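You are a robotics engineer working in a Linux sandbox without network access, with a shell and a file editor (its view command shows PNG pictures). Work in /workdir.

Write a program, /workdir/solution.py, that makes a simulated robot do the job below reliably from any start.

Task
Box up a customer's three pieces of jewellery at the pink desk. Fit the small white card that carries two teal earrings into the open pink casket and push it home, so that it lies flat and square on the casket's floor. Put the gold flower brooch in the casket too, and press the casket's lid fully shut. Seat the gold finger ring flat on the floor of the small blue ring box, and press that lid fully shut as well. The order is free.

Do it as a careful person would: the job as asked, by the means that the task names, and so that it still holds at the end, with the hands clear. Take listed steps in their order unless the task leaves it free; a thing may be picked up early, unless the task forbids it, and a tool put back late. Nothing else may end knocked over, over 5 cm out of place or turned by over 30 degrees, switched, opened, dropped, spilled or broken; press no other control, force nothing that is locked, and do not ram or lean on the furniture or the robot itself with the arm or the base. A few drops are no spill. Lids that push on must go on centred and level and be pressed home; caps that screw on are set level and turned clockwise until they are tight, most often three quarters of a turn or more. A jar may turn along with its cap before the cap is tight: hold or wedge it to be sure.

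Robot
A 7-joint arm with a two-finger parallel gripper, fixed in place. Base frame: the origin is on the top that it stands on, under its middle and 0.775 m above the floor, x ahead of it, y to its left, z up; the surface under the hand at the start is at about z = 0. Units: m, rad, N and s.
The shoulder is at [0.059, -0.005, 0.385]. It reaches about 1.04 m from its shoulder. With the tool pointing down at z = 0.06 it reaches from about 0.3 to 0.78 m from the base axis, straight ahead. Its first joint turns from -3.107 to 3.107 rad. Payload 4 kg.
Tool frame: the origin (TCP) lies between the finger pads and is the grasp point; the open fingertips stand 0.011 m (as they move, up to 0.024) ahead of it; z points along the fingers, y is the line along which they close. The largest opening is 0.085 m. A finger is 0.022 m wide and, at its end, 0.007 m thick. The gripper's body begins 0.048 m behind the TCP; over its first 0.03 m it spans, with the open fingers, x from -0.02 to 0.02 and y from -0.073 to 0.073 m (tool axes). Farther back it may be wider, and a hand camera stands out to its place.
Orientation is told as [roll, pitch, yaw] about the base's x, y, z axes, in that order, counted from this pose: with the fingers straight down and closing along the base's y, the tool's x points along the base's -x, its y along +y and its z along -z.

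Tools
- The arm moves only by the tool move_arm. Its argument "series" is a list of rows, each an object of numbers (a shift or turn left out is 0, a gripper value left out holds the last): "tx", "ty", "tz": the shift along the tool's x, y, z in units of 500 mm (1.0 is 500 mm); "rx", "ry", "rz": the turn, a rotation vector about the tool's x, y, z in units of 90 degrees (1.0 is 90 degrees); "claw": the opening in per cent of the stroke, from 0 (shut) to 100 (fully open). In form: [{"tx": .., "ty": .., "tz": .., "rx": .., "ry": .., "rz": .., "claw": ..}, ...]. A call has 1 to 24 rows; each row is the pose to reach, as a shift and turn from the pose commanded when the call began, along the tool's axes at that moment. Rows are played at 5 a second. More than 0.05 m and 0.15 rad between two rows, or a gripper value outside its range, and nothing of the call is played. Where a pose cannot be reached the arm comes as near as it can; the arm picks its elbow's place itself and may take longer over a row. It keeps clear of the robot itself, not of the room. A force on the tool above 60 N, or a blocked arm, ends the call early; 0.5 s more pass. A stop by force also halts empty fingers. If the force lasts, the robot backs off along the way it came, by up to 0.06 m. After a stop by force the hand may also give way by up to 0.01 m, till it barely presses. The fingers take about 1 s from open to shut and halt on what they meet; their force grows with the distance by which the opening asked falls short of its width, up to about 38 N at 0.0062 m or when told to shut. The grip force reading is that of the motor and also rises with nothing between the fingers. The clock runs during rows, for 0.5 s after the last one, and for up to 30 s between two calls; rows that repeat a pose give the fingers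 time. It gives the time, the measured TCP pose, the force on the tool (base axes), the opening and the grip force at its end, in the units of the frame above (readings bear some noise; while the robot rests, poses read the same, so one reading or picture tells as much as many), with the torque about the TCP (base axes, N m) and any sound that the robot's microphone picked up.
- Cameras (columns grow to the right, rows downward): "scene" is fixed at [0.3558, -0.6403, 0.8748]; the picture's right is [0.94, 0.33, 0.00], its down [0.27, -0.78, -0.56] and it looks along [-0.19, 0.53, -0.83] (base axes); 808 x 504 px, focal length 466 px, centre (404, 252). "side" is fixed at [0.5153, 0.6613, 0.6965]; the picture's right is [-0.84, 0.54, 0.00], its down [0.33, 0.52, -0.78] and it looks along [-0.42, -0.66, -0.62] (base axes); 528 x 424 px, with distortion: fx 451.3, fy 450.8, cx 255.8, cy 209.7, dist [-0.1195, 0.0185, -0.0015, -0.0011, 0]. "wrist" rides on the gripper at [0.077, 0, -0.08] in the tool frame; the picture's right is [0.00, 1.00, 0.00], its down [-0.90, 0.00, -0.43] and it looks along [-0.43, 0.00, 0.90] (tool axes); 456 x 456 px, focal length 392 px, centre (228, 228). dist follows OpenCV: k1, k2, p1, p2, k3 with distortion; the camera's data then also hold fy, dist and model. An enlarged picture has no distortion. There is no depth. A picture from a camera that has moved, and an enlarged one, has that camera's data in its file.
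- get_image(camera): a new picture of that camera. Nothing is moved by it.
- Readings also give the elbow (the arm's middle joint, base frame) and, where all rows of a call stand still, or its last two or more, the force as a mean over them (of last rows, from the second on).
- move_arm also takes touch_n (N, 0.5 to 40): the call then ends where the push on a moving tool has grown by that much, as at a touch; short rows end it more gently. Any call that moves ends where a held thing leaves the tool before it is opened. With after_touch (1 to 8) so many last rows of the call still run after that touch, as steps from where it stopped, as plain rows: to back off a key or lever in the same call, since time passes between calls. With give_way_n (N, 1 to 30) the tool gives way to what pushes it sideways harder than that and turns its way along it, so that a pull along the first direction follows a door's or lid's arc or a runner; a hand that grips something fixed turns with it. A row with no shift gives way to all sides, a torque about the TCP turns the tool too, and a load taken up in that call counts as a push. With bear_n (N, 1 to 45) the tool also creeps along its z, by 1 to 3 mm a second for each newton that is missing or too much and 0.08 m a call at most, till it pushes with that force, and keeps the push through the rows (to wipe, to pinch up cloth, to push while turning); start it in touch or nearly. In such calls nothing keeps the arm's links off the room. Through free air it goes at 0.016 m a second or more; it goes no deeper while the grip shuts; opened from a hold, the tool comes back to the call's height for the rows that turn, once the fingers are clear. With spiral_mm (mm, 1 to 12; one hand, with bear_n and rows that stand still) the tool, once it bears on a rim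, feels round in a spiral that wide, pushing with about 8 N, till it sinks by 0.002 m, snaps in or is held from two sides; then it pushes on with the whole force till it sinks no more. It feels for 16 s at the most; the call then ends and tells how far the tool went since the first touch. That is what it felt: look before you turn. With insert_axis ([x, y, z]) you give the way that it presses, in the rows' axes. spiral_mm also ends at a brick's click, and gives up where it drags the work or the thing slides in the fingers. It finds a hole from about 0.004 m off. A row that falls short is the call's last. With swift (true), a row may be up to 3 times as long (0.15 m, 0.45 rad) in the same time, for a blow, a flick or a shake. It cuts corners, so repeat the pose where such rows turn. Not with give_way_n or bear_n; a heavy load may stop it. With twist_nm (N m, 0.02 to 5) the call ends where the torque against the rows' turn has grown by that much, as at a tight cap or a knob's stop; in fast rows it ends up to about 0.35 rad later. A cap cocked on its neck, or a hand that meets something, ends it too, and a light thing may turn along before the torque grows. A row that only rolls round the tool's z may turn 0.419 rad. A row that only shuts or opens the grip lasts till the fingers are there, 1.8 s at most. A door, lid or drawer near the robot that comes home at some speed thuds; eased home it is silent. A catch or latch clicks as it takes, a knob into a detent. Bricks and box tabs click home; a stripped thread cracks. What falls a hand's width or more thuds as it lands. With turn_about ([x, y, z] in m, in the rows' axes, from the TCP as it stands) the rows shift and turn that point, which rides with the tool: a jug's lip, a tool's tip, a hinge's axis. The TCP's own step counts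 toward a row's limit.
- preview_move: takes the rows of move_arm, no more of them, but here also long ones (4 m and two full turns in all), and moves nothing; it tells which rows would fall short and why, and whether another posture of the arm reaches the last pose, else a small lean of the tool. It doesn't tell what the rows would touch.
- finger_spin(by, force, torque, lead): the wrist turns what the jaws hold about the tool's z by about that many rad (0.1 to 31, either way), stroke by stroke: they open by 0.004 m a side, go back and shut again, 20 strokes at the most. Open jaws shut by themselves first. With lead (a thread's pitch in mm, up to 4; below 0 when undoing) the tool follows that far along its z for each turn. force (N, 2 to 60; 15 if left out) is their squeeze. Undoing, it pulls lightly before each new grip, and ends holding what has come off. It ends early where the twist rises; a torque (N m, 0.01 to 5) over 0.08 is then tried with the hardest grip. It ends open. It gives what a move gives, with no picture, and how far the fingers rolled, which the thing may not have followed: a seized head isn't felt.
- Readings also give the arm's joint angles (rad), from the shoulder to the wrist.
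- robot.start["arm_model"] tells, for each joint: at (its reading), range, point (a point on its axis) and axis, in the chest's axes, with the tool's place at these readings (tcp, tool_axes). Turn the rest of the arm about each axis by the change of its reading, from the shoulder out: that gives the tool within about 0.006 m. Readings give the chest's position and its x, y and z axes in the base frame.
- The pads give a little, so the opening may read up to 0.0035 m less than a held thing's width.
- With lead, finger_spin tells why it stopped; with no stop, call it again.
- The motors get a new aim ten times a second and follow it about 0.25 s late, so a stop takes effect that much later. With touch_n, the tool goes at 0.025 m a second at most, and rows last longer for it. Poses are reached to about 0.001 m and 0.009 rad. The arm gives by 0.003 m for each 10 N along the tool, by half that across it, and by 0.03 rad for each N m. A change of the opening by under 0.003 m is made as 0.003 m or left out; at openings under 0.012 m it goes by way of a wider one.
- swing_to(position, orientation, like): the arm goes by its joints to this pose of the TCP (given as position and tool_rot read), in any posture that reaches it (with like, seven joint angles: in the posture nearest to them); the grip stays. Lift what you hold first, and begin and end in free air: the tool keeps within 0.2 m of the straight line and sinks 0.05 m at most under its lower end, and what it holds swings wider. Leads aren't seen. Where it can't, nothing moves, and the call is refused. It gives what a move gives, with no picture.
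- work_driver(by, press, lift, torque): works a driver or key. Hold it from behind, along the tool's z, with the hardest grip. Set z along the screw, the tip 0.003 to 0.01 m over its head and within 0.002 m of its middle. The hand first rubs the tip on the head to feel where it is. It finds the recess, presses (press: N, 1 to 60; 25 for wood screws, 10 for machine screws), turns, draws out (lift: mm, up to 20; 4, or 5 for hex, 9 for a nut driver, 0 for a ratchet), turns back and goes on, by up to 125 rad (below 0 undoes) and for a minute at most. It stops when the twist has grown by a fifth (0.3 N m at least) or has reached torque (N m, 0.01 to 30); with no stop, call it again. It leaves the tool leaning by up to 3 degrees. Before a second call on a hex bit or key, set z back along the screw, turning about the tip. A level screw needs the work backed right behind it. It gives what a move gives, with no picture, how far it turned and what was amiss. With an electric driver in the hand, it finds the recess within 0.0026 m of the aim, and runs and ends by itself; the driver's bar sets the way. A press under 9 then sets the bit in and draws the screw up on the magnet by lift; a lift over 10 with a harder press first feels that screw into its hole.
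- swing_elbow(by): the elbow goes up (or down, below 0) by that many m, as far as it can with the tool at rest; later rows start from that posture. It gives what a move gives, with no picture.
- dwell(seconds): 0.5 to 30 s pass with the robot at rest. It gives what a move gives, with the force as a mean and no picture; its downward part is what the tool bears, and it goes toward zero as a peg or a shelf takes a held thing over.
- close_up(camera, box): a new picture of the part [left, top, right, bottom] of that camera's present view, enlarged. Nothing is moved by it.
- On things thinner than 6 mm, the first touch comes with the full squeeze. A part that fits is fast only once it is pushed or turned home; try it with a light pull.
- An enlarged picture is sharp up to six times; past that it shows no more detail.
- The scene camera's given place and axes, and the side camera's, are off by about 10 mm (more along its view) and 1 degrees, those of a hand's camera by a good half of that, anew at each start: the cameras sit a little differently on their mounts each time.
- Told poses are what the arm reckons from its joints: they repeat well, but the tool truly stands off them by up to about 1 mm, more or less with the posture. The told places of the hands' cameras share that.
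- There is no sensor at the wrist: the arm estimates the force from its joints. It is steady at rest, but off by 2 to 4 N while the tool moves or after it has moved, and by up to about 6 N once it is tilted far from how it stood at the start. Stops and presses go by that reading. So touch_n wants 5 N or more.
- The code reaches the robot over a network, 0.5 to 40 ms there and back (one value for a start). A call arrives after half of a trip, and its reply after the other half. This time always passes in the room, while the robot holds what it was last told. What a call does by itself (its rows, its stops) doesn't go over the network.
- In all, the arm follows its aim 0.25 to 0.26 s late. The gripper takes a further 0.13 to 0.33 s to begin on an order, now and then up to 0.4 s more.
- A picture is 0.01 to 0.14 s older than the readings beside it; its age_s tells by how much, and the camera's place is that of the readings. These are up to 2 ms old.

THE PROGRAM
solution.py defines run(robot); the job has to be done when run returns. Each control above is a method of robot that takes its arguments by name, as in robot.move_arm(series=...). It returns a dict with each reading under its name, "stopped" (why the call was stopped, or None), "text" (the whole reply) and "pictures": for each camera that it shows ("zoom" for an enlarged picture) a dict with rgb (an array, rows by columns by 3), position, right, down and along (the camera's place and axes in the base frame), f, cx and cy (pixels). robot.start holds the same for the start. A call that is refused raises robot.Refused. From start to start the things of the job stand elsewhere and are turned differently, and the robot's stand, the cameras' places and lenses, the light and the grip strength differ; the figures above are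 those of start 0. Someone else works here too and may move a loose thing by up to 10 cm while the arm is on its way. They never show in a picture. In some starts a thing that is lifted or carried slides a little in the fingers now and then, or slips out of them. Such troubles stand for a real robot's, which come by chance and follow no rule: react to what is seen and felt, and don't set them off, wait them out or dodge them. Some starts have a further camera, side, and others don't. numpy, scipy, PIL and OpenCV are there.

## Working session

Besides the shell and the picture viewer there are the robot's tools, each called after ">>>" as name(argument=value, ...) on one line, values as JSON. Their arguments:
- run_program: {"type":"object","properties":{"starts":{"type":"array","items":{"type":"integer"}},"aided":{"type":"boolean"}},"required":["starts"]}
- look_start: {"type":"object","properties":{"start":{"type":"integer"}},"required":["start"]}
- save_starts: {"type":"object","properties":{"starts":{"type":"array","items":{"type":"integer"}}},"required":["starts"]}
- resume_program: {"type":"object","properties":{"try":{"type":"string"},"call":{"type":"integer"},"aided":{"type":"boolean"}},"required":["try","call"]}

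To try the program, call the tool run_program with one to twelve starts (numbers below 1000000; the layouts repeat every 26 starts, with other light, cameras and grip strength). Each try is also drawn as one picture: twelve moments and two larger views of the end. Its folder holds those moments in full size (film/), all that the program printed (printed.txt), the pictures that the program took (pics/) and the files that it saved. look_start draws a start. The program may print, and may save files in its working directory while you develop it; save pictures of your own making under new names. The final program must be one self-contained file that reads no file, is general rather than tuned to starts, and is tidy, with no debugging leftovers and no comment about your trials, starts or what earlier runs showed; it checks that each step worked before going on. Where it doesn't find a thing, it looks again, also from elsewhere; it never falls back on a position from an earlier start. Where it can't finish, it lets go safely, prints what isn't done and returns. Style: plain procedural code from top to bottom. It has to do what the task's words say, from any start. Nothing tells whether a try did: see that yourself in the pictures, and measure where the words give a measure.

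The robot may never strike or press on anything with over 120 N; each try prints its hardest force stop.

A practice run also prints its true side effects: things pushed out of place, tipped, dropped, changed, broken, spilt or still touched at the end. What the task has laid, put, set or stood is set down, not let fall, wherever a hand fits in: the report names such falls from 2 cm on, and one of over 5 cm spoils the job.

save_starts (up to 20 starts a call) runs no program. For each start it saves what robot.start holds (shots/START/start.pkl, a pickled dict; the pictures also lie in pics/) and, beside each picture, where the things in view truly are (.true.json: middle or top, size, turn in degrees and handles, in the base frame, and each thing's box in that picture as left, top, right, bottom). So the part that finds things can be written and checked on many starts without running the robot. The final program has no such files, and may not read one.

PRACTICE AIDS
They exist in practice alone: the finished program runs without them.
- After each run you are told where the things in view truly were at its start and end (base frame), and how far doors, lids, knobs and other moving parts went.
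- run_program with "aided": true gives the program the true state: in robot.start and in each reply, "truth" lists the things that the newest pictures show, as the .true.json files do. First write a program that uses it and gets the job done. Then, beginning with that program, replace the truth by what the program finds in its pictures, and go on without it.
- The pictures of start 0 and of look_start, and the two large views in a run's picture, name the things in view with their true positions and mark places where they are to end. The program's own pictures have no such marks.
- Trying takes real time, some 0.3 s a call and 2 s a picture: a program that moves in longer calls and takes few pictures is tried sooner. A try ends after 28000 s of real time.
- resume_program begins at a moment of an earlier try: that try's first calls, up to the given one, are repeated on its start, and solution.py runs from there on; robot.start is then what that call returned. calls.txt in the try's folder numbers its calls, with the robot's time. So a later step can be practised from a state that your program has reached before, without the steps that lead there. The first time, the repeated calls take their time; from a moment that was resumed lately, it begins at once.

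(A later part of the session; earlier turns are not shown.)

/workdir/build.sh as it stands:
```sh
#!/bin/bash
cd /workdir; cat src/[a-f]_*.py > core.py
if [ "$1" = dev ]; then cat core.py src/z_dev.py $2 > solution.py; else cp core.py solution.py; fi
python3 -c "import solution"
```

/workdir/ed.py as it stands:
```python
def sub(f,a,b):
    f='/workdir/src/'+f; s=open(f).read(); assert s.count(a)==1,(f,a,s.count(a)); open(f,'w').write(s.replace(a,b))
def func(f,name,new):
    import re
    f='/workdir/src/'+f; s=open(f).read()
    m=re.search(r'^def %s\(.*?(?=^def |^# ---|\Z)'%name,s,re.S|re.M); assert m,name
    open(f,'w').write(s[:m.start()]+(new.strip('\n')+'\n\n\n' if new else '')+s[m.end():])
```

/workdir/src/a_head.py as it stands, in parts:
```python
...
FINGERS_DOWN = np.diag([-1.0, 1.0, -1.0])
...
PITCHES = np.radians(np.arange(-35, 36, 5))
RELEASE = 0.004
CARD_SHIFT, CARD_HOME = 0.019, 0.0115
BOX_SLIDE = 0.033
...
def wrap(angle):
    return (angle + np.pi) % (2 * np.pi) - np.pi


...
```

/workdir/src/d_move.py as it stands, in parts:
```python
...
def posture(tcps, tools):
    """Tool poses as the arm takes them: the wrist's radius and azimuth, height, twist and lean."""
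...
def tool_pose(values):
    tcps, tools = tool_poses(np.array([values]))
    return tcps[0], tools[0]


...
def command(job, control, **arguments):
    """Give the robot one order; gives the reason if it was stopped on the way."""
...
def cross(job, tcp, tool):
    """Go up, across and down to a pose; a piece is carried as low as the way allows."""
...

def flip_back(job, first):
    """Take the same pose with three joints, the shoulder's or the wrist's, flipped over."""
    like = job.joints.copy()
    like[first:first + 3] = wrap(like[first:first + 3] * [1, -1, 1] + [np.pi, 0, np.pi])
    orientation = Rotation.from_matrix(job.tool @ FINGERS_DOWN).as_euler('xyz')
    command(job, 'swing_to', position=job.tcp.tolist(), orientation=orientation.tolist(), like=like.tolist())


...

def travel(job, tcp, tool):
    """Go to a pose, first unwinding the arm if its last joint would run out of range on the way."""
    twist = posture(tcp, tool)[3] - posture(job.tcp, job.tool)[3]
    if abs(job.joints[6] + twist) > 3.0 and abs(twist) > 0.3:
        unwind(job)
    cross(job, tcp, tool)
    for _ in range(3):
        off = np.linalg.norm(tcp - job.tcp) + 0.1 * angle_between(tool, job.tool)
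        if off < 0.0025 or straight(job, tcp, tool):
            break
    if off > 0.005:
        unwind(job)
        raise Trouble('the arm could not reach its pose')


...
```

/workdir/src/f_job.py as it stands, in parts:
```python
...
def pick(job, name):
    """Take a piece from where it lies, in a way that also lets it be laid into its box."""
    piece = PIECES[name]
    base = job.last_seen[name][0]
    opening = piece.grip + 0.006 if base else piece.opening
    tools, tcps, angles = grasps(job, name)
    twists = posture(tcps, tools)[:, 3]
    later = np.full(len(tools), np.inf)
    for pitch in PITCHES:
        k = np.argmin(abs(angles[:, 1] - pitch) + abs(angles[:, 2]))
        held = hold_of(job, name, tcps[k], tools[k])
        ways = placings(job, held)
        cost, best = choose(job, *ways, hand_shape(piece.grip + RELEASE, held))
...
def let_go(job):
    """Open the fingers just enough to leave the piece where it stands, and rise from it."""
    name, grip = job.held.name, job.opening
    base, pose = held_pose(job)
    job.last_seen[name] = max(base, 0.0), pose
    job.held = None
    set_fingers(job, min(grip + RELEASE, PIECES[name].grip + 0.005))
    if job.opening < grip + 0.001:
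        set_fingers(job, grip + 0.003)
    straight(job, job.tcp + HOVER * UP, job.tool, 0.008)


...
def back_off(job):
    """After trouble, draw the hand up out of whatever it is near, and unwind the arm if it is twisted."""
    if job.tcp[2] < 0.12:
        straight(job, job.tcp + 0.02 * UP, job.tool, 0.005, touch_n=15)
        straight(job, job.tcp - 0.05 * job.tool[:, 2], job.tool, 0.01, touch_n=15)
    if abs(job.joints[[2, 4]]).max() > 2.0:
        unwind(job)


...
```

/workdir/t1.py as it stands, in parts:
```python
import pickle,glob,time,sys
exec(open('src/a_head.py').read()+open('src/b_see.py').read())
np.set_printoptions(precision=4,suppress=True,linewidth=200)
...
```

>>> resume_program(try="016_start20", call=925)

```text
start 20: the program ran to its end; ended at 1161 s after 12 calls; force stops 0; side effects: blue ring box was pushed out of place; sale earrings is still touched; blue ring box was dropped, not set down; picture: runs/022_start20/film.png
truly, at the start (base frame, m): drop earring card middle [0.345, -0.523, 0.005], turned -126.0 degrees; pink trinket casket top [0.283, -0.099, 0.024], turned -45.0 degrees; flower brooch middle [0.22, 0.172, 0.005], turned -145.0 degrees; pink trinket casket lid middle [0.327, -0.055, 0.078], turned to 100.0 degrees (shut 0.0, open 100.0); finger ring middle [0.288, -0.209, 0.003], turned -122.0 degrees; blue ring box top [0.403, -0.191, 0.012], turned -135.0 degrees; blue ring box lid middle [0.431, -0.219, 0.043], turned to 100.0 degrees (shut 0.0, open 100.0); rose picture tile middle [0.586, -0.229, 0.14], turned -127.0 degrees; owl picture tile middle [0.509, -0.306, 0.14], turned -138.0 degrees; wire bead necklace middle [0.667, -0.097, 0.163], turned -115.0 degrees; hand gel cap middle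 [0.569, -0.11, 0.097], turned -135.0 degrees; wire bead necklace middle [0.676, -0.077, 0.172], turned -115.0 degrees; wire bead necklace middle [0.643, -0.03, 0.163], turned 155.0 degrees; cash register seven key middle [0.53, -0.403, 0.155], slid to -0.0 (shut 0.0, open 0.003); lace box lid middle [0.492, -0.306, 0.082], turned -133.0 degrees; wire bead necklace middle [0.7, -0.026, 0.181], turned 65.0 degrees
truly, at the end (base frame, m): drop earring card middle [0.394, -0.16, 0.314], turned 133.0 degrees; pink trinket casket top [0.283, -0.099, 0.024], turned -45.0 degrees; flower brooch middle [0.261, -0.075, 0.029], turned 124.0 degrees; pink trinket casket lid middle [0.327, -0.055, 0.078], turned to 100.0 degrees (shut 0.0, open 100.0); finger ring middle [0.11, 0.146, 0.015], turned -94.0 degrees; blue ring box lid middle [0.147, 0.154, 0.048], turned to 72.2 degrees (shut 0.0, open 100.0); owl picture tile middle [0.509, -0.306, 0.14], turned -138.0 degrees; rose picture tile middle [0.586, -0.229, 0.14], turned -127.0 degrees; hand gel cap middle [0.569, -0.11, 0.097], turned -135.0 degrees; church picture tile middle [0.431, -0.384, 0.14], turned -133.0 degrees; lace box lid middle [0.492, -0.306, 0.082], turned -133.0 degrees; wire bead necklace middle [0.643, -0.03, 0.163], turned 155.0 degrees; wire bead necklace middle [0.667, -0.097, 0.163], turned -115.0 degrees; card terminal middle [0.442, -0.046, 0.021], turned -127.0 degrees; cash register seven key middle [0.53, -0.403, 0.155], slid to -0.0 (shut 0.0, open 0.003); card terminal ok key middle [0.389, -0.031, 0.02], slid to -0.0 (shut 0.0, open 0.003)
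truly, parts that move: pink trinket casket lid turns from 0 (shut) to 100 (open) degrees: 100 at the start, 100 to 100 on the way, 100 at the end; blue ring box lid turns from 0 (shut) to 100 (open) degrees: 100 at the start, 72.2 to 100 on the way, 72.2 at the end; cash register seven key slides from 0 (shut) to 3 (open) mm: -0 at the start, -0 to -0 on the way, -0 at the end; card terminal ok key slides from 0 (shut) to 3 (open) mm: -0 at the start, -0 to -0 on the way, -0 at the end; pink desk middle drawer slides from 0 (shut) to 220 (open) mm: 0 at the start, 0 to 0 on the way, 0 at the end
move_arm [ 0.3  -0.11  0.1 ] [ 2.44 -0.65  2.9   2.44  1.04  0.17 -2.9 ] 1136.6 
move_arm [ 0.31 -0.11  0.15] [ 2.18 -0.53  2.54  2.42  0.8   0.41 -2.69] 1139.1 
move_arm [ 0.31 -0.11  0.22] [ 1.89 -0.37  2.2   2.34  0.48  0.66 -2.42] 1140.0 
swing_elbow [ 0.31 -0.11  0.22] [ 2.   -0.32  2.36  2.33  0.38  0.63 -2.3 ] 1141.1 
move_arm [ 0.39 -0.15  0.34] [ 1.61  0.05  2.15  2.19 -0.12  0.63 -1.75] 1142.7 
swing_to was refused: it found no way there; nothing moved
swing_to [ 0.39 -0.15  0.34] [ 0.09 -0.01  0.52  2.18  0.01  0.62 -1.94] 1148.8 [-0.54  0.05  0.    2.19 -0.12  0.63 -1.75]
swing_to [ 0.39 -0.15  0.34] [ 0.09 -0.01  0.52  2.18  0.01  0.62 -1.94] 1150.2 [-0.17 -0.01  0.26  2.18  0.01  0.62 -1.94]
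swing_to [ 0.39 -0.15  0.34] [ 0.09 -0.01  0.52  2.18  0.01  0.62 -1.94] 1151.6 [-0.17 -0.01  0.26  2.18  0.01  0.62 -1.94]
swing_to [ 0.39 -0.15  0.34] [ 0.09 -0.01  0.52  2.18  0.01  0.62 -1.94] 1153.7 [-0.43 -0.01  0.    2.18  0.01  0.62 -1.94]
swing_elbow [ 0.39 -0.15  0.34] [ 1.49 -0.75  1.21  2.19  1.03  1.17 -3.06] 1158.0 
swing_elbow [ 0.39 -0.15  0.34] [ 1.06 -0.15  1.39  2.19  0.29  0.65 -2.21] 1160.7
```

```bash
cd /workdir && python3 - <<'E'
from ed import *
s=open('src/d_move.py').read()
a=s.index('def flip_back'); b=s.index('def travel')
s=s[:a]+'''def swing_in_place(job, like):
    """Take the present pose again with joint angles like these, if the arm finds a way."""
    orientation = Rotation.from_matrix(job.tool @ FINGERS_DOWN).as_euler('xyz')
    try:
        command(job, 'swing_to', position=job.tcp.tolist(), orientation=orientation.tolist(), like=like.tolist())
    except Trouble as trouble:
        if 'refused' not in str(trouble):
            raise


def unwind(job):
    """In the free air by the arm, raise the elbow and turn back a shoulder or wrist that has flipped over."""
    _, azimuth, _, twist = posture(job.tcp, job.tool)[:4]
    if abs(job.joints[2]) > 2.0:
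        cross(job, *tool_pose([0.26, azimuth, 0.337, twist, 0.34, 0]))
        swing_in_place(job, job.joints - job.joints[2] * np.array([1, 0, 1, 0, 0, 0, 0]))
    cross(job, *tool_pose([0.26, azimuth, 0.26, twist, 0.34, 0]))
    command(job, 'swing_elbow', by=0.3)
    if abs(job.joints[4]) > np.pi / 2:
        swing_in_place(job, wrap(job.joints * [1, 1, 1, 1, 1, -1, 1] + [0, 0, 0, 0, np.pi, 0, np.pi]))


'''+s[b:]
open('src/d_move.py','w').write(s)
sub('d_move.py','''    """Go to a pose, first unwinding the arm if its last joint would run out of range on the way."""''','''    """Go to a pose, first unwinding the arm if a joint might run out of range on the way."""''')
sub('d_move.py',"if abs(job.joints[6] + twist) > 3.0 and abs(twist) > 0.3:","if abs(job.joints[2]) > 2.0 or abs(job.joints[6] + twist) > 3.0 and abs(twist) > 0.3:")
sub('f_job.py',"    if abs(job.joints[[2, 4]]).max() > 2.0:","    if abs(job.joints[4]) > 2.0:")
sub('f_job.py',"opening = piece.grip + 0.006 if base else piece.opening","opening = piece.grip + BOX_PLAY if base else piece.opening")
sub('f_job.py',"PIECES[name].grip + 0.005))","PIECES[name].grip + BOX_PLAY))")
sub('a_head.py',"RELEASE = 0.004\n","RELEASE, BOX_PLAY = 0.004, 0.005\n")
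E
./build.sh dev; grep -h -B1 -A0 ">> lies_well brooch" runs/01[56]*/log.txt | grep -o "w 0.0[0-9]*" | sort | uniq -c
```

```text
     16 w 0.0
      1 w 0.0409
      1 w 0.0412
      2 w 0.0413
      2 w 0.0416
      1 w 0.0425
      2 w 0.0428
      1 w 0.043
      2 w 0.0432
      1 w 0.0435
      1 w 0.0437
      1 w 0.0444
      1 w 0.0445
```

>>> run_program(starts=[20,22,18,14,10,19,15,27], aided=true)

```text
start 20: the program ran to its end; ended at 315 s after 219 calls; force stops 0; side effects: none; picture: runs/023_start20/film.png
truly, at the start (base frame, m): drop earring card middle [0.345, -0.523, 0.005], turned -126.0 degrees; pink trinket casket top [0.283, -0.099, 0.024], turned -45.0 degrees; flower brooch middle [0.22, 0.172, 0.005], turned -145.0 degrees; pink trinket casket lid middle [0.327, -0.055, 0.078], turned to 100.0 degrees (shut 0.0, open 100.0); finger ring middle [0.288, -0.209, 0.003], turned -122.0 degrees; blue ring box top [0.403, -0.191, 0.012], turned -135.0 degrees; blue ring box lid middle [0.431, -0.219, 0.043], turned to 100.0 degrees (shut 0.0, open 100.0); rose picture tile middle [0.586, -0.229, 0.14], turned -127.0 degrees; owl picture tile middle [0.509, -0.306, 0.14], turned -138.0 degrees; wire bead necklace middle [0.667, -0.097, 0.163], turned -115.0 degrees; hand gel cap middle [0.569, -0.11, 0.097], turned -135.0 degrees; wire bead necklace middle [0.676, -0.077, 0.172], turned -115.0 degrees; wire bead necklace middle [0.643, -0.03, 0.163], turned 155.0 degrees; cash register seven key middle [0.53, -0.403, 0.155], slid to -0.0 (shut 0.0, open 0.003); lace box lid middle [0.492, -0.306, 0.082], turned -133.0 degrees; wire bead necklace middle [0.7, -0.026, 0.181], turned 65.0 degrees
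truly, at the end (base frame, m): drop earring card middle [0.291, -0.109, 0.029], turned -45.0 degrees; pink trinket casket top [0.283, -0.099, 0.024], turned -45.0 degrees; flower brooch middle [0.264, -0.074, 0.029], turned 112.0 degrees; pink trinket casket lid middle [0.283, -0.099, 0.057], turned to -0.0 degrees (shut 0.0, open 100.0); finger ring middle [0.403, -0.189, 0.015], turned -108.0 degrees; blue ring box top [0.404, -0.189, 0.012], turned -135.0 degrees; blue ring box lid middle [0.404, -0.189, 0.033], turned to -0.0 degrees (shut 0.0, open 100.0); trinket casket middle [0.283, -0.099, 0.02], turned -45.0 degrees; card terminal ok key middle [0.389, -0.031, 0.02], slid to -0.0 (shut 0.0, open 0.003); ring box middle [0.404, -0.189, 0.01], turned -135.0 degrees; card terminal middle [0.442, -0.046, 0.021], turned -127.0 degrees; marker cap middle [0.497, 0.114, 0.164], turned -135.0 degrees; owl picture tile middle [0.518, -0.299, 0.14], turned -138.0 degrees; size marker middle [0.411, 0.05, 0.009], turned -85.0 degrees; hand gel cap middle [0.569, -0.11, 0.097], turned -135.0 degrees; church picture tile middle [0.44, -0.375, 0.14], turned -134.0 degrees
truly, parts that move: pink trinket casket lid turns from 0 (shut) to 100 (open) degrees: 100 at the start, -0 to 100 on the way, -0 at the end; blue ring box lid turns from 0 (shut) to 100 (open) degrees: 100 at the start, -0 to 100 on the way, -0 at the end; cash register seven key slides from 0 (shut) to 3 (open) mm: -0 at the start, -0 to -0 on the way, -0 at the end; card terminal ok key slides from 0 (shut) to 3 (open) mm: -0 at the start, -0 to -0 on the way, -0 at the end; cash register four key slides from 0 (shut) to 3 (open) mm: -0 at the start, -0 to -0 on the way, -0 at the end; cash register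 eight key slides from 0 (shut) to 3 (open) mm: -0 at the start, -0 to -0 on the way, -0 at the end; cash register one key slides from 0 (shut) to 3 (open) mm: -0 at the start, -0 to -0 on the way, -0 at the end; cash register two key slides from 0 (shut) to 3 (open) mm: -0 at the start, -0 to -0 on the way, -0 at the end
[150] pack: the fingers closed to 0 mm, which is not the card
[219] All three pieces are packed and both lids are shut.

start 22: the program ran to its end; ended at 278 s after 195 calls; force stops 0; side effects: none; picture: runs/023_start22/film.png
truly, at the start (base frame, m): drop earring card middle [0.005, -0.189, 0.005], turned -87.0 degrees; pink trinket casket top [0.13, -0.27, 0.024], turned -90.0 degrees; flower brooch middle [0.234, -0.117, 0.005], turned 170.0 degrees; pink trinket casket lid middle [0.193, -0.27, 0.078], turned to 100.0 degrees (shut 0.0, open 100.0); finger ring middle [0.018, -0.326, 0.003], turned -45.0 degrees; blue ring box top [0.15, -0.42, 0.012], turned 180.0 degrees; blue ring box lid middle [0.15, -0.46, 0.043], turned to 100.0 degrees (shut 0.0, open 100.0); hand gel cap middle [0.324, -0.48, 0.097], turned 180.0 degrees; marker cap middle [0.432, -0.271, 0.164], turned 180.0 degrees; rose picture tile middle [0.253, -0.576, 0.14], turned -172.0 degrees; wire bead necklace middle [0.433, -0.476, 0.163], turned 110.0 degrees; owl picture tile middle [0.143, -0.576, 0.14], turned 177.0 degrees; wire bead necklace middle [0.403, -0.54, 0.163], turned -160.0 degrees; wire bead necklace middle [0.423, -0.533, 0.172], turned -160.0 degrees; card terminal middle [0.28, -0.345, 0.021], turned -172.0 degrees; card terminal ok key middle [0.253, -0.297, 0.02], slid to -0.0 (shut 0.0, open 0.003)
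truly, at the end (base frame, m): drop earring card middle [0.131, -0.282, 0.029], turned -90.0 degrees; pink trinket casket top [0.13, -0.27, 0.024], turned -90.0 degrees; flower brooch middle [0.135, -0.234, 0.029], turned 67.0 degrees; pink trinket casket lid middle [0.13, -0.27, 0.057], turned to -0.0 degrees (shut 0.0, open 100.0); finger ring middle [0.149, -0.419, 0.015], turned -25.0 degrees; blue ring box top [0.15, -0.42, 0.012], turned 180.0 degrees; blue ring box lid middle [0.15, -0.42, 0.033], turned to -0.0 degrees (shut 0.0, open 100.0); trinket casket middle [0.13, -0.27, 0.02], turned -90.0 degrees; card terminal ok key middle [0.253, -0.297, 0.02], slid to -0.0 (shut 0.0, open 0.003); ring box middle [0.15, -0.42, 0.01], turned 180.0 degrees; card terminal middle [0.28, -0.345, 0.021], turned -172.0 degrees; marker cap middle [0.432, -0.271, 0.164], turned 180.0 degrees; size marker middle [0.326, -0.256, 0.009], turned -130.0 degrees; owl picture tile middle [0.143, -0.576, 0.14], turned 177.0 degrees; hand gel cap middle [0.324, -0.48, 0.097], turned 180.0 degrees; size marker middle [0.34, -0.303, 0.009], turned -160.0 degrees
truly, parts that move: pink trinket casket lid turns from 0 (shut) to 100 (open) degrees: 100 at the start, -0 to 100 on the way, -0 at the end; blue ring box lid turns from 0 (shut) to 100 (open) degrees: 100 at the start, -0 to 100 on the way, -0 at the end; card terminal ok key slides from 0 (shut) to 3 (open) mm: -0 at the start, -0 to -0 on the way, -0 at the end; cash register seven key slides from 0 (shut) to 3 (open) mm: -0 at the start, -0 to -0 on the way, -0 at the end; cash register four key slides from 0 (shut) to 3 (open) mm: -0 at the start, -0 to -0 on the way, -0 at the end; cash register one key slides from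 0 (shut) to 3 (open) mm: -0 at the start, -0 to -0 on the way, -0 at the end; cash register eight key slides from 0 (shut) to 3 (open) mm: -0 at the start, -0 to -0 on the way, -0 at the end; cash register five key slides from 0 (shut) to 3 (open) mm: -0 at the start, -0 to -0 on the way, -0 at the end
[138] pack: the fingers met something over the card
[195] All three pieces are packed and both lids are shut.

start 18: the program ran to its end; ended at 283 s after 192 calls; force stops 0; side effects: none; picture: runs/023_start18/film.png
truly, at the start (base frame, m): drop earring card middle [0.301, -0.44, 0.005], turned -144.0 degrees; pink trinket casket top [0.283, -0.099, 0.024], turned -45.0 degrees; flower brooch middle [0.173, 0.049, 0.005], turned 111.0 degrees; pink trinket casket lid middle [0.327, -0.055, 0.078], turned to 100.0 degrees (shut 0.0, open 100.0); finger ring middle [0.185, -0.329, 0.003], turned 53.0 degrees; blue ring box top [0.403, -0.191, 0.012], turned -135.0 degrees; blue ring box lid middle [0.431, -0.219, 0.043], turned to 100.0 degrees (shut 0.0, open 100.0); owl picture tile middle [0.509, -0.306, 0.14], turned -138.0 degrees; church picture tile middle [0.431, -0.384, 0.14], turned -133.0 degrees; cash register seven key middle [0.53, -0.403, 0.155], slid to -0.0 (shut 0.0, open 0.003); cash register four key middle [0.5, -0.433, 0.142], slid to -0.0 (shut 0.0, open 0.003); cash register eight key middle [0.559, -0.433, 0.155], slid to -0.0 (shut 0.0, open 0.003); rose picture tile middle [0.586, -0.229, 0.14], turned -127.0 degrees; cash register one key middle [0.47, -0.463, 0.129], slid to -0.0 (shut 0.0, open 0.003); cash register five key middle [0.529, -0.462, 0.142], slid to -0.0 (shut 0.0, open 0.003); lace box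 lid middle [0.492, -0.306, 0.082], turned -133.0 degrees
truly, at the end (base frame, m): drop earring card middle [0.287, -0.106, 0.029], turned 135.0 degrees; pink trinket casket top [0.282, -0.098, 0.024], turned -45.0 degrees; flower brooch middle [0.257, -0.073, 0.029], turned -18.0 degrees; pink trinket casket lid middle [0.282, -0.098, 0.057], turned to -0.0 degrees (shut 0.0, open 100.0); finger ring middle [0.401, -0.19, 0.015], turned 90.0 degrees; blue ring box top [0.403, -0.191, 0.012], turned -135.0 degrees; blue ring box lid middle [0.402, -0.191, 0.033], turned to -0.0 degrees (shut 0.0, open 100.0); trinket casket middle [0.282, -0.098, 0.02], turned -45.0 degrees; card terminal ok key middle [0.389, -0.031, 0.02], slid to -0.0 (shut 0.0, open 0.003); ring box middle [0.403, -0.191, 0.01], turned -135.0 degrees; card terminal middle [0.442, -0.046, 0.021], turned -127.0 degrees; marker cap middle [0.497, 0.114, 0.164], turned -135.0 degrees; size marker middle [0.411, 0.05, 0.009], turned -85.0 degrees; owl picture tile middle [0.509, -0.306, 0.14], turned -138.0 degrees; hand gel cap middle [0.569, -0.11, 0.097], turned -135.0 degrees; size marker middle [0.455, 0.026, 0.009], turned -115.0 degrees
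truly, parts that move: pink trinket casket lid turns from 0 (shut) to 100 (open) degrees: 100 at the start, -0 to 100 on the way, -0 at the end; blue ring box lid turns from 0 (shut) to 100 (open) degrees: 100 at the start, -0 to 100 on the way, -0 at the end; cash register seven key slides from 0 (shut) to 3 (open) mm: -0 at the start, -0 to -0 on the way, -0 at the end; cash register four key slides from 0 (shut) to 3 (open) mm: -0 at the start, -0 to -0 on the way, -0 at the end; cash register eight key slides from 0 (shut) to 3 (open) mm: -0 at the start, -0 to -0 on the way, -0 at the end; cash register one key slides from 0 (shut) to 3 (open) mm: -0 at the start, -0 to -0 on the way, -0 at the end; cash register five key slides from 0 (shut) to 3 (open) mm: -0 at the start, -0 to -0 on the way, -0 at the end; card terminal ok key slides from 0 (shut) to 3 (open) mm: -0 at the start, -0 to -0 on the way, -0 at the end
[136] pack: the fingers closed to 0 mm, which is not the card
[192] All three pieces are packed and both lids are shut.

start 14: the program ran to its end; ended at 252 s after 176 calls; force stops 0; side effects: none; picture: runs/023_start14/film.png
truly, at the start (base frame, m): drop earring card middle [0.226, -0.291, 0.005], turned -56.0 degrees; pink trinket casket top [0.283, -0.099, 0.024], turned -45.0 degrees; flower brooch middle [0.162, -0.011, 0.005], turned 111.0 degrees; pink trinket casket lid middle [0.327, -0.055, 0.078], turned to 100.0 degrees (shut 0.0, open 100.0); finger ring middle [0.153, -0.271, 0.003], turned 53.0 degrees; blue ring box top [0.403, -0.191, 0.012], turned -135.0 degrees; blue ring box lid middle [0.431, -0.219, 0.043], turned to 100.0 degrees (shut 0.0, open 100.0); marker cap middle [0.497, 0.114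, 0.164], turned -135.0 degrees; pompom pen middle [0.508, 0.153, 0.103], turned -135.0 degrees; wire bead necklace middle [0.643, -0.03, 0.163], turned 155.0 degrees; marker pen middle [0.497, 0.114, 0.087], turned -135.0 degrees; pencil middle [0.527, 0.124, 0.079], turned -135.0 degrees; wire bead necklace middle [0.676, -0.077, 0.172], turned -115.0 degrees; wire bead necklace middle [0.7, -0.026, 0.181], turned 65.0 degrees; hand gel cap middle [0.569, -0.11, 0.097], turned -135.0 degrees; wire bead necklace middle [0.709, -0.006, 0.181], turned 65.0 degrees
truly, at the end (base frame, m): drop earring card middle [0.291, -0.108, 0.029], turned -45.0 degrees; pink trinket casket top [0.283, -0.099, 0.024], turned -45.0 degrees; flower brooch middle [0.258, -0.078, 0.029], turned -23.0 degrees; pink trinket casket lid middle [0.283, -0.099, 0.057], turned to -0.0 degrees (shut 0.0, open 100.0); finger ring middle [0.402, -0.191, 0.015], turned 127.0 degrees; blue ring box top [0.403, -0.191, 0.012], turned -135.0 degrees; blue ring box lid middle [0.403, -0.19, 0.033], turned to -0.0 degrees (shut 0.0, open 100.0); trinket casket middle [0.283, -0.099, 0.02], turned -45.0 degrees; card terminal ok key middle [0.389, -0.031, 0.02], slid to -0.0 (shut 0.0, open 0.003); ring box middle [0.403, -0.191, 0.01], turned -135.0 degrees; card terminal middle [0.442, -0.046, 0.021], turned -127.0 degrees; marker cap middle [0.497, 0.114, 0.164], turned -135.0 degrees; owl picture tile middle [0.509, -0.306, 0.14], turned -138.0 degrees; size marker middle [0.411, 0.05, 0.009], turned -85.0 degrees; hand gel cap middle [0.569, -0.11, 0.097], turned -135.0 degrees; size marker middle [0.455, 0.026, 0.009], turned -115.0 degrees
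truly, parts that move: pink trinket casket lid turns from 0 (shut) to 100 (open) degrees: 100 at the start, -0 to 100 on the way, -0 at the end; blue ring box lid turns from 0 (shut) to 100 (open) degrees: 100 at the start, -0 to 100 on the way, -0 at the end; card terminal ok key slides from 0 (shut) to 3 (open) mm: -0 at the start, -0 to -0 on the way, -0 at the end; cash register seven key slides from 0 (shut) to 3 (open) mm: -0 at the start, -0 to -0 on the way, -0 at the end; cash register four key slides from 0 (shut) to 3 (open) mm: -0 at the start, -0 to -0 on the way, -0 at the end; cash register eight key slides from 0 (shut) to 3 (open) mm: -0 at the start, -0 to -0 on the way, -0 at the end; cash register one key slides from 0 (shut) to 3 (open) mm: -0 at the start, -0 to -0 on the way, -0 at the end; cash register two key slides from 0 (shut) to 3 (open) mm: -0 at the start, -0 to -0 on the way, -0 at the end
[176] All three pieces are packed and both lids are shut.

start 10: the program ran to its end; ended at 273 s after 188 calls; force stops 0; side effects: none; picture: runs/023_start10/film.png
truly, at the start (base frame, m): drop earring card middle [0.316, -0.262, 0.005], turned 145.0 degrees; pink trinket casket top [0.283, -0.099, 0.024], turned -45.0 degrees; flower brooch middle [0.294, 0.181, 0.005], turned 44.0 degrees; pink trinket casket lid middle [0.327, -0.055, 0.078], turned to 100.0 degrees (shut 0.0, open 100.0); finger ring middle [0.263, -0.226, 0.003], turned 102.0 degrees; blue ring box top [0.403, -0.191, 0.012], turned -135.0 degrees; blue ring box lid middle [0.431, -0.219, 0.043], turned to 100.0 degrees (shut 0.0, open 100.0); rose picture tile middle [0.586, -0.229, 0.14], turned -127.0 degrees; hand gel cap middle [0.569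, -0.11, 0.097], turned -135.0 degrees; wire bead necklace middle [0.667, -0.097, 0.163], turned -115.0 degrees; wire bead necklace middle [0.676, -0.077, 0.172], turned -115.0 degrees; wire bead necklace middle [0.643, -0.03, 0.163], turned 155.0 degrees; owl picture tile middle [0.509, -0.306, 0.14], turned -138.0 degrees; wire bead necklace middle [0.7, -0.026, 0.181], turned 65.0 degrees; hand gel bottle middle [0.569, -0.11, 0.05], turned -135.0 degrees; wire bead necklace middle [0.733, -0.073, 0.172], turned -25.0 degrees
truly, at the end (base frame, m): drop earring card middle [0.291, -0.107, 0.029], turned 135.0 degrees; pink trinket casket top [0.283, -0.099, 0.024], turned -45.0 degrees; flower brooch middle [0.258, -0.072, 0.029], turned -21.0 degrees; pink trinket casket lid middle [0.283, -0.099, 0.057], turned to -0.0 degrees (shut 0.0, open 100.0); finger ring middle [0.404, -0.192, 0.015], turned 137.0 degrees; blue ring box top [0.403, -0.191, 0.012], turned -135.0 degrees; blue ring box lid middle [0.403, -0.191, 0.033], turned to -0.0 degrees (shut 0.0, open 100.0); trinket casket middle [0.283, -0.099, 0.02], turned -45.0 degrees; card terminal ok key middle [0.389, -0.031, 0.02], slid to -0.0 (shut 0.0, open 0.003); ring box middle [0.403, -0.191, 0.01], turned -135.0 degrees; card terminal middle [0.442, -0.046, 0.021], turned -127.0 degrees; marker cap middle [0.497, 0.114, 0.164], turned -135.0 degrees; owl picture tile middle [0.509, -0.306, 0.14], turned -138.0 degrees; size marker middle [0.411, 0.05, 0.009], turned -85.0 degrees; hand gel cap middle [0.569, -0.11, 0.097], turned -135.0 degrees; size marker middle [0.455, 0.026, 0.009], turned -115.0 degrees
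truly, parts that move: pink trinket casket lid turns from 0 (shut) to 100 (open) degrees: 100 at the start, -0 to 100 on the way, -0 at the end; blue ring box lid turns from 0 (shut) to 100 (open) degrees: 100 at the start, -0 to 100 on the way, -0 at the end; card terminal ok key slides from 0 (shut) to 3 (open) mm: -0 at the start, -0 to -0 on the way, -0 at the end; cash register seven key slides from 0 (shut) to 3 (open) mm: -0 at the start, -0 to -0 on the way, -0 at the end; cash register four key slides from 0 (shut) to 3 (open) mm: -0 at the start, -0 to -0 on the way, -0 at the end; cash register eight key slides from 0 (shut) to 3 (open) mm: -0 at the start, -0 to -0 on the way, -0 at the end; cash register one key slides from 0 (shut) to 3 (open) mm: -0 at the start, -0 to -0 on the way, -0 at the end; cash register two key slides from 0 (shut) to 3 (open) mm: -0 at the start, -0 to -0 on the way, -0 at the end
[188] All three pieces are packed and both lids are shut.

start 19: the program ran to its end; ended at 259 s after 175 calls; force stops 0; side effects: none; picture: runs/023_start19/film.png
truly, at the start (base frame, m): drop earring card middle [0.222, -0.284, 0.005], turned 123.0 degrees; pink trinket casket top [0.283, -0.099, 0.024], turned -45.0 degrees; flower brooch middle [0.255, 0.035, 0.005], turned -34.0 degrees; pink trinket casket lid middle [0.327, -0.055, 0.078], turned to 100.0 degrees (shut 0.0, open 100.0); finger ring middle [0.358, -0.161, 0.003], turned -154.0 degrees; blue ring box top [0.403, -0.191, 0.012], turned -135.0 degrees; blue ring box lid middle [0.431, -0.219, 0.043], turned to 100.0 degrees (shut 0.0, open 100.0); owl picture tile middle [0.509, -0.306, 0.14], turned -138.0 degrees; church picture tile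 middle [0.431, -0.384, 0.14], turned -133.0 degrees; cash register seven key middle [0.53, -0.403, 0.155], slid to -0.0 (shut 0.0, open 0.003); rose picture tile middle [0.586, -0.229, 0.14], turned -127.0 degrees; cash register four key middle [0.5, -0.433, 0.142], slid to -0.0 (shut 0.0, open 0.003); lace box lid middle [0.492, -0.306, 0.082], turned -133.0 degrees; cash register eight key middle [0.559, -0.433, 0.155], slid to -0.0 (shut 0.0, open 0.003); cash register five key middle [0.529, -0.462, 0.142], slid to -0.0 (shut 0.0, open 0.003); cash register one key middle [0.47, -0.463, 0.129], slid to -0.0 (shut 0.0, open 0.003)
truly, at the end (base frame, m): drop earring card middle [0.288, -0.105, 0.029], turned 134.0 degrees; pink trinket casket top [0.278, -0.095, 0.024], turned -46.0 degrees; flower brooch middle [0.253, -0.071, 0.029], turned 178.0 degrees; pink trinket casket lid middle [0.278, -0.095, 0.057], turned to -0.0 degrees (shut 0.0, open 100.0); finger ring middle [0.402, -0.191, 0.015], turned -136.0 degrees; blue ring box top [0.403, -0.191, 0.012], turned -135.0 degrees; blue ring box lid middle [0.403, -0.191, 0.033], turned to -0.0 degrees (shut 0.0, open 100.0); trinket casket middle [0.278, -0.095, 0.02], turned -46.0 degrees; card terminal ok key middle [0.389, -0.031, 0.02], slid to -0.0 (shut 0.0, open 0.003); ring box middle [0.403, -0.191, 0.01], turned -135.0 degrees; card terminal middle [0.442, -0.046, 0.021], turned -127.0 degrees; marker cap middle [0.497, 0.114, 0.164], turned -135.0 degrees; size marker middle [0.411, 0.05, 0.009], turned -85.0 degrees; owl picture tile middle [0.509, -0.306, 0.14], turned -138.0 degrees; hand gel cap middle [0.569, -0.11, 0.097], turned -135.0 degrees; size marker middle [0.455, 0.026, 0.009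], turned -115.0 degrees
truly, parts that move: pink trinket casket lid turns from 0 (shut) to 100 (open) degrees: 100 at the start, -0 to 100 on the way, -0 at the end; blue ring box lid turns from 0 (shut) to 100 (open) degrees: 100 at the start, -0 to 100 on the way, -0 at the end; cash register seven key slides from 0 (shut) to 3 (open) mm: -0 at the start, -0 to -0 on the way, -0 at the end; cash register four key slides from 0 (shut) to 3 (open) mm: -0 at the start, -0 to -0 on the way, -0 at the end; cash register eight key slides from 0 (shut) to 3 (open) mm: -0 at the start, -0 to -0 on the way, -0 at the end; cash register five key slides from 0 (shut) to 3 (open) mm: -0 at the start, -0 to -0 on the way, -0 at the end; cash register one key slides from 0 (shut) to 3 (open) mm: -0 at the start, -0 to -0 on the way, -0 at the end; card terminal ok key slides from 0 (shut) to 3 (open) mm: -0 at the start, -0 to -0 on the way, -0 at the end
[175] All three pieces are packed and both lids are shut.

start 15: the program ran to its end; ended at 247 s after 172 calls; force stops 0; side effects: none; picture: runs/023_start15/film.png
truly, at the start (base frame, m): drop earring card middle [-0.001, -0.259, 0.005], turned 126.0 degrees; pink trinket casket top [0.13, -0.27, 0.024], turned -90.0 degrees; flower brooch middle [0.296, -0.197, 0.005], turned -148.0 degrees; pink trinket casket lid middle [0.193, -0.27, 0.078], turned to 100.0 degrees (shut 0.0, open 100.0); finger ring middle [0.155, -0.368, 0.003], turned 48.0 degrees; blue ring box top [0.15, -0.42, 0.012], turned 180.0 degrees; blue ring box lid middle [0.15, -0.46, 0.043], turned to 100.0 degrees (shut 0.0, open 100.0); church picture tile middle [0.033, -0.576, 0.14], turned -178.0 degrees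; cash register one key middle [0.005, -0.66, 0.129], slid to -0.0 (shut 0.0, open 0.003); cash register four key middle [0.047, -0.66, 0.142], slid to -0.0 (shut 0.0, open 0.003); owl picture tile middle [0.143, -0.576, 0.14], turned 177.0 degrees; cash register seven key middle [0.089, -0.66, 0.155], slid to -0.0 (shut 0.0, open 0.003); lace box lid middle [0.132, -0.564, 0.082], turned -178.0 degrees; cash register two key middle [0.005, -0.701, 0.129], slid to -0.0 (shut 0.0, open 0.003); cash register five key middle [0.047, -0.701, 0.142], slid to -0.0 (shut 0.0, open 0.003); ring box middle [0.15, -0.42, 0.01], turned 180.0 degrees
truly, at the end (base frame, m): drop earring card middle [0.13, -0.281, 0.029], turned 90.0 degrees; pink trinket casket top [0.13, -0.27, 0.024], turned -90.0 degrees; flower brooch middle [0.129, -0.234, 0.029], turned 158.0 degrees; pink trinket casket lid middle [0.13, -0.27, 0.057], turned to -0.0 degrees (shut 0.0, open 100.0); finger ring middle [0.15, -0.419, 0.015], turned 39.0 degrees; blue ring box top [0.15, -0.421, 0.012], turned 180.0 degrees; blue ring box lid middle [0.15, -0.42, 0.033], turned to -0.0 degrees (shut 0.0, open 100.0); trinket casket middle [0.13, -0.27, 0.02], turned -90.0 degrees; card terminal ok key middle [0.253, -0.297, 0.02], slid to -0.0 (shut 0.0, open 0.003); ring box middle [0.15, -0.421, 0.01], turned 180.0 degrees; card terminal middle [0.28, -0.345, 0.021], turned -172.0 degrees; marker cap middle [0.432, -0.271, 0.164], turned 180.0 degrees; size marker middle [0.326, -0.256, 0.009], turned -130.0 degrees; owl picture tile middle [0.143, -0.576, 0.14], turned 177.0 degrees; hand gel cap middle [0.324, -0.48, 0.097], turned 180.0 degrees; size marker middle [0.34, -0.303, 0.009], turned -160.0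 degrees
truly, parts that move: pink trinket casket lid turns from 0 (shut) to 100 (open) degrees: 100 at the start, -0 to 100 on the way, -0 at the end; blue ring box lid turns from 0 (shut) to 100 (open) degrees: 100 at the start, -0 to 100 on the way, -0 at the end; cash register one key slides from 0 (shut) to 3 (open) mm: -0 at the start, -0 to -0 on the way, -0 at the end; cash register four key slides from 0 (shut) to 3 (open) mm: -0 at the start, -0 to -0 on the way, -0 at the end; cash register seven key slides from 0 (shut) to 3 (open) mm: -0 at the start, -0 to -0 on the way, -0 at the end; cash register two key slides from 0 (shut) to 3 (open) mm: -0 at the start, -0 to -0 on the way, -0 at the end; cash register five key slides from 0 (shut) to 3 (open) mm: -0 at the start, -0 to -0 on the way, -0 at the end; cash register three key slides from 0 (shut) to 3 (open) mm: -0 at the start, -0 to -0 on the way, -0 at the end
[172] All three pieces are packed and both lids are shut.

start 27: the program ran to its end; ended at 257 s after 179 calls; force stops 0; side effects: none; picture: runs/023_start27/film.png
truly, at the start (base frame, m): drop earring card middle [-0.051, -0.179, 0.005], turned 20.0 degrees; pink trinket casket top [0.13, -0.27, 0.024], turned -90.0 degrees; flower brooch middle [0.285, -0.185, 0.005], turned -177.0 degrees; pink trinket casket lid middle [0.193, -0.27, 0.078], turned to 100.0 degrees (shut 0.0, open 100.0); finger ring middle [0.023, -0.313, 0.003], turned 166.0 degrees; blue ring box top [0.15, -0.42, 0.012], turned 180.0 degrees; blue ring box lid middle [0.15, -0.46, 0.043], turned to 100.0 degrees (shut 0.0, open 100.0); church picture tile middle [0.033, -0.576, 0.14], turned -178.0 degrees; cash register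 one key middle [0.005, -0.66, 0.129], slid to -0.0 (shut 0.0, open 0.003); cash register four key middle [0.047, -0.66, 0.142], slid to -0.0 (shut 0.0, open 0.003); cash register seven key middle [0.089, -0.66, 0.155], slid to -0.0 (shut 0.0, open 0.003); owl picture tile middle [0.143, -0.576, 0.14], turned 177.0 degrees; cash register two key middle [0.005, -0.701, 0.129], slid to -0.0 (shut 0.0, open 0.003); cash register five key middle [0.047, -0.701, 0.142], slid to -0.0 (shut 0.0, open 0.003); lace box lid middle [0.132, -0.564, 0.082], turned -178.0 degrees; cash register eight key middle [0.089, -0.701, 0.155], slid to -0.0 (shut 0.0, open 0.003)
truly, at the end (base frame, m): drop earring card middle [0.13, -0.28, 0.029], turned -90.0 degrees; pink trinket casket top [0.13, -0.269, 0.024], turned -90.0 degrees; flower brooch middle [0.13, -0.233, 0.029], turned 112.0 degrees; pink trinket casket lid middle [0.13, -0.269, 0.057], turned to -0.0 degrees (shut 0.0, open 100.0); finger ring middle [0.149, -0.42, 0.015], turned -180.0 degrees; blue ring box top [0.149, -0.42, 0.012], turned -180.0 degrees; blue ring box lid middle [0.149, -0.42, 0.033], turned to -0.0 degrees (shut 0.0, open 100.0); trinket casket middle [0.13, -0.269, 0.02], turned -90.0 degrees; card terminal ok key middle [0.253, -0.297, 0.02], slid to -0.0 (shut 0.0, open 0.003); ring box middle [0.149, -0.42, 0.01], turned -180.0 degrees; card terminal middle [0.28, -0.345, 0.021], turned -172.0 degrees; marker cap middle [0.432, -0.271, 0.164], turned 180.0 degrees; size marker middle [0.326, -0.256, 0.009], turned -130.0 degrees; owl picture tile middle [0.143, -0.576, 0.14], turned 177.0 degrees; hand gel cap middle [0.324, -0.48, 0.097], turned 180.0 degrees; size marker middle [0.34,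 -0.303, 0.009], turned -160.0 degrees
truly, parts that move: pink trinket casket lid turns from 0 (shut) to 100 (open) degrees: 100 at the start, -0 to 100 on the way, -0 at the end; blue ring box lid turns from 0 (shut) to 100 (open) degrees: 100 at the start, -0 to 100 on the way, -0 at the end; cash register one key slides from 0 (shut) to 3 (open) mm: -0 at the start, -0 to -0 on the way, -0 at the end; cash register four key slides from 0 (shut) to 3 (open) mm: -0 at the start, -0 to -0 on the way, -0 at the end; cash register seven key slides from 0 (shut) to 3 (open) mm: -0 at the start, -0 to -0 on the way, -0 at the end; cash register two key slides from 0 (shut) to 3 (open) mm: -0 at the start, -0 to -0 on the way, -0 at the end; cash register five key slides from 0 (shut) to 3 (open) mm: -0 at the start, -0 to -0 on the way, -0 at the end; cash register eight key slides from 0 (shut) to 3 (open) mm: -0 at the start, -0 to -0 on the way, -0 at the end
[179] All three pieces are packed and both lids are shut.
```

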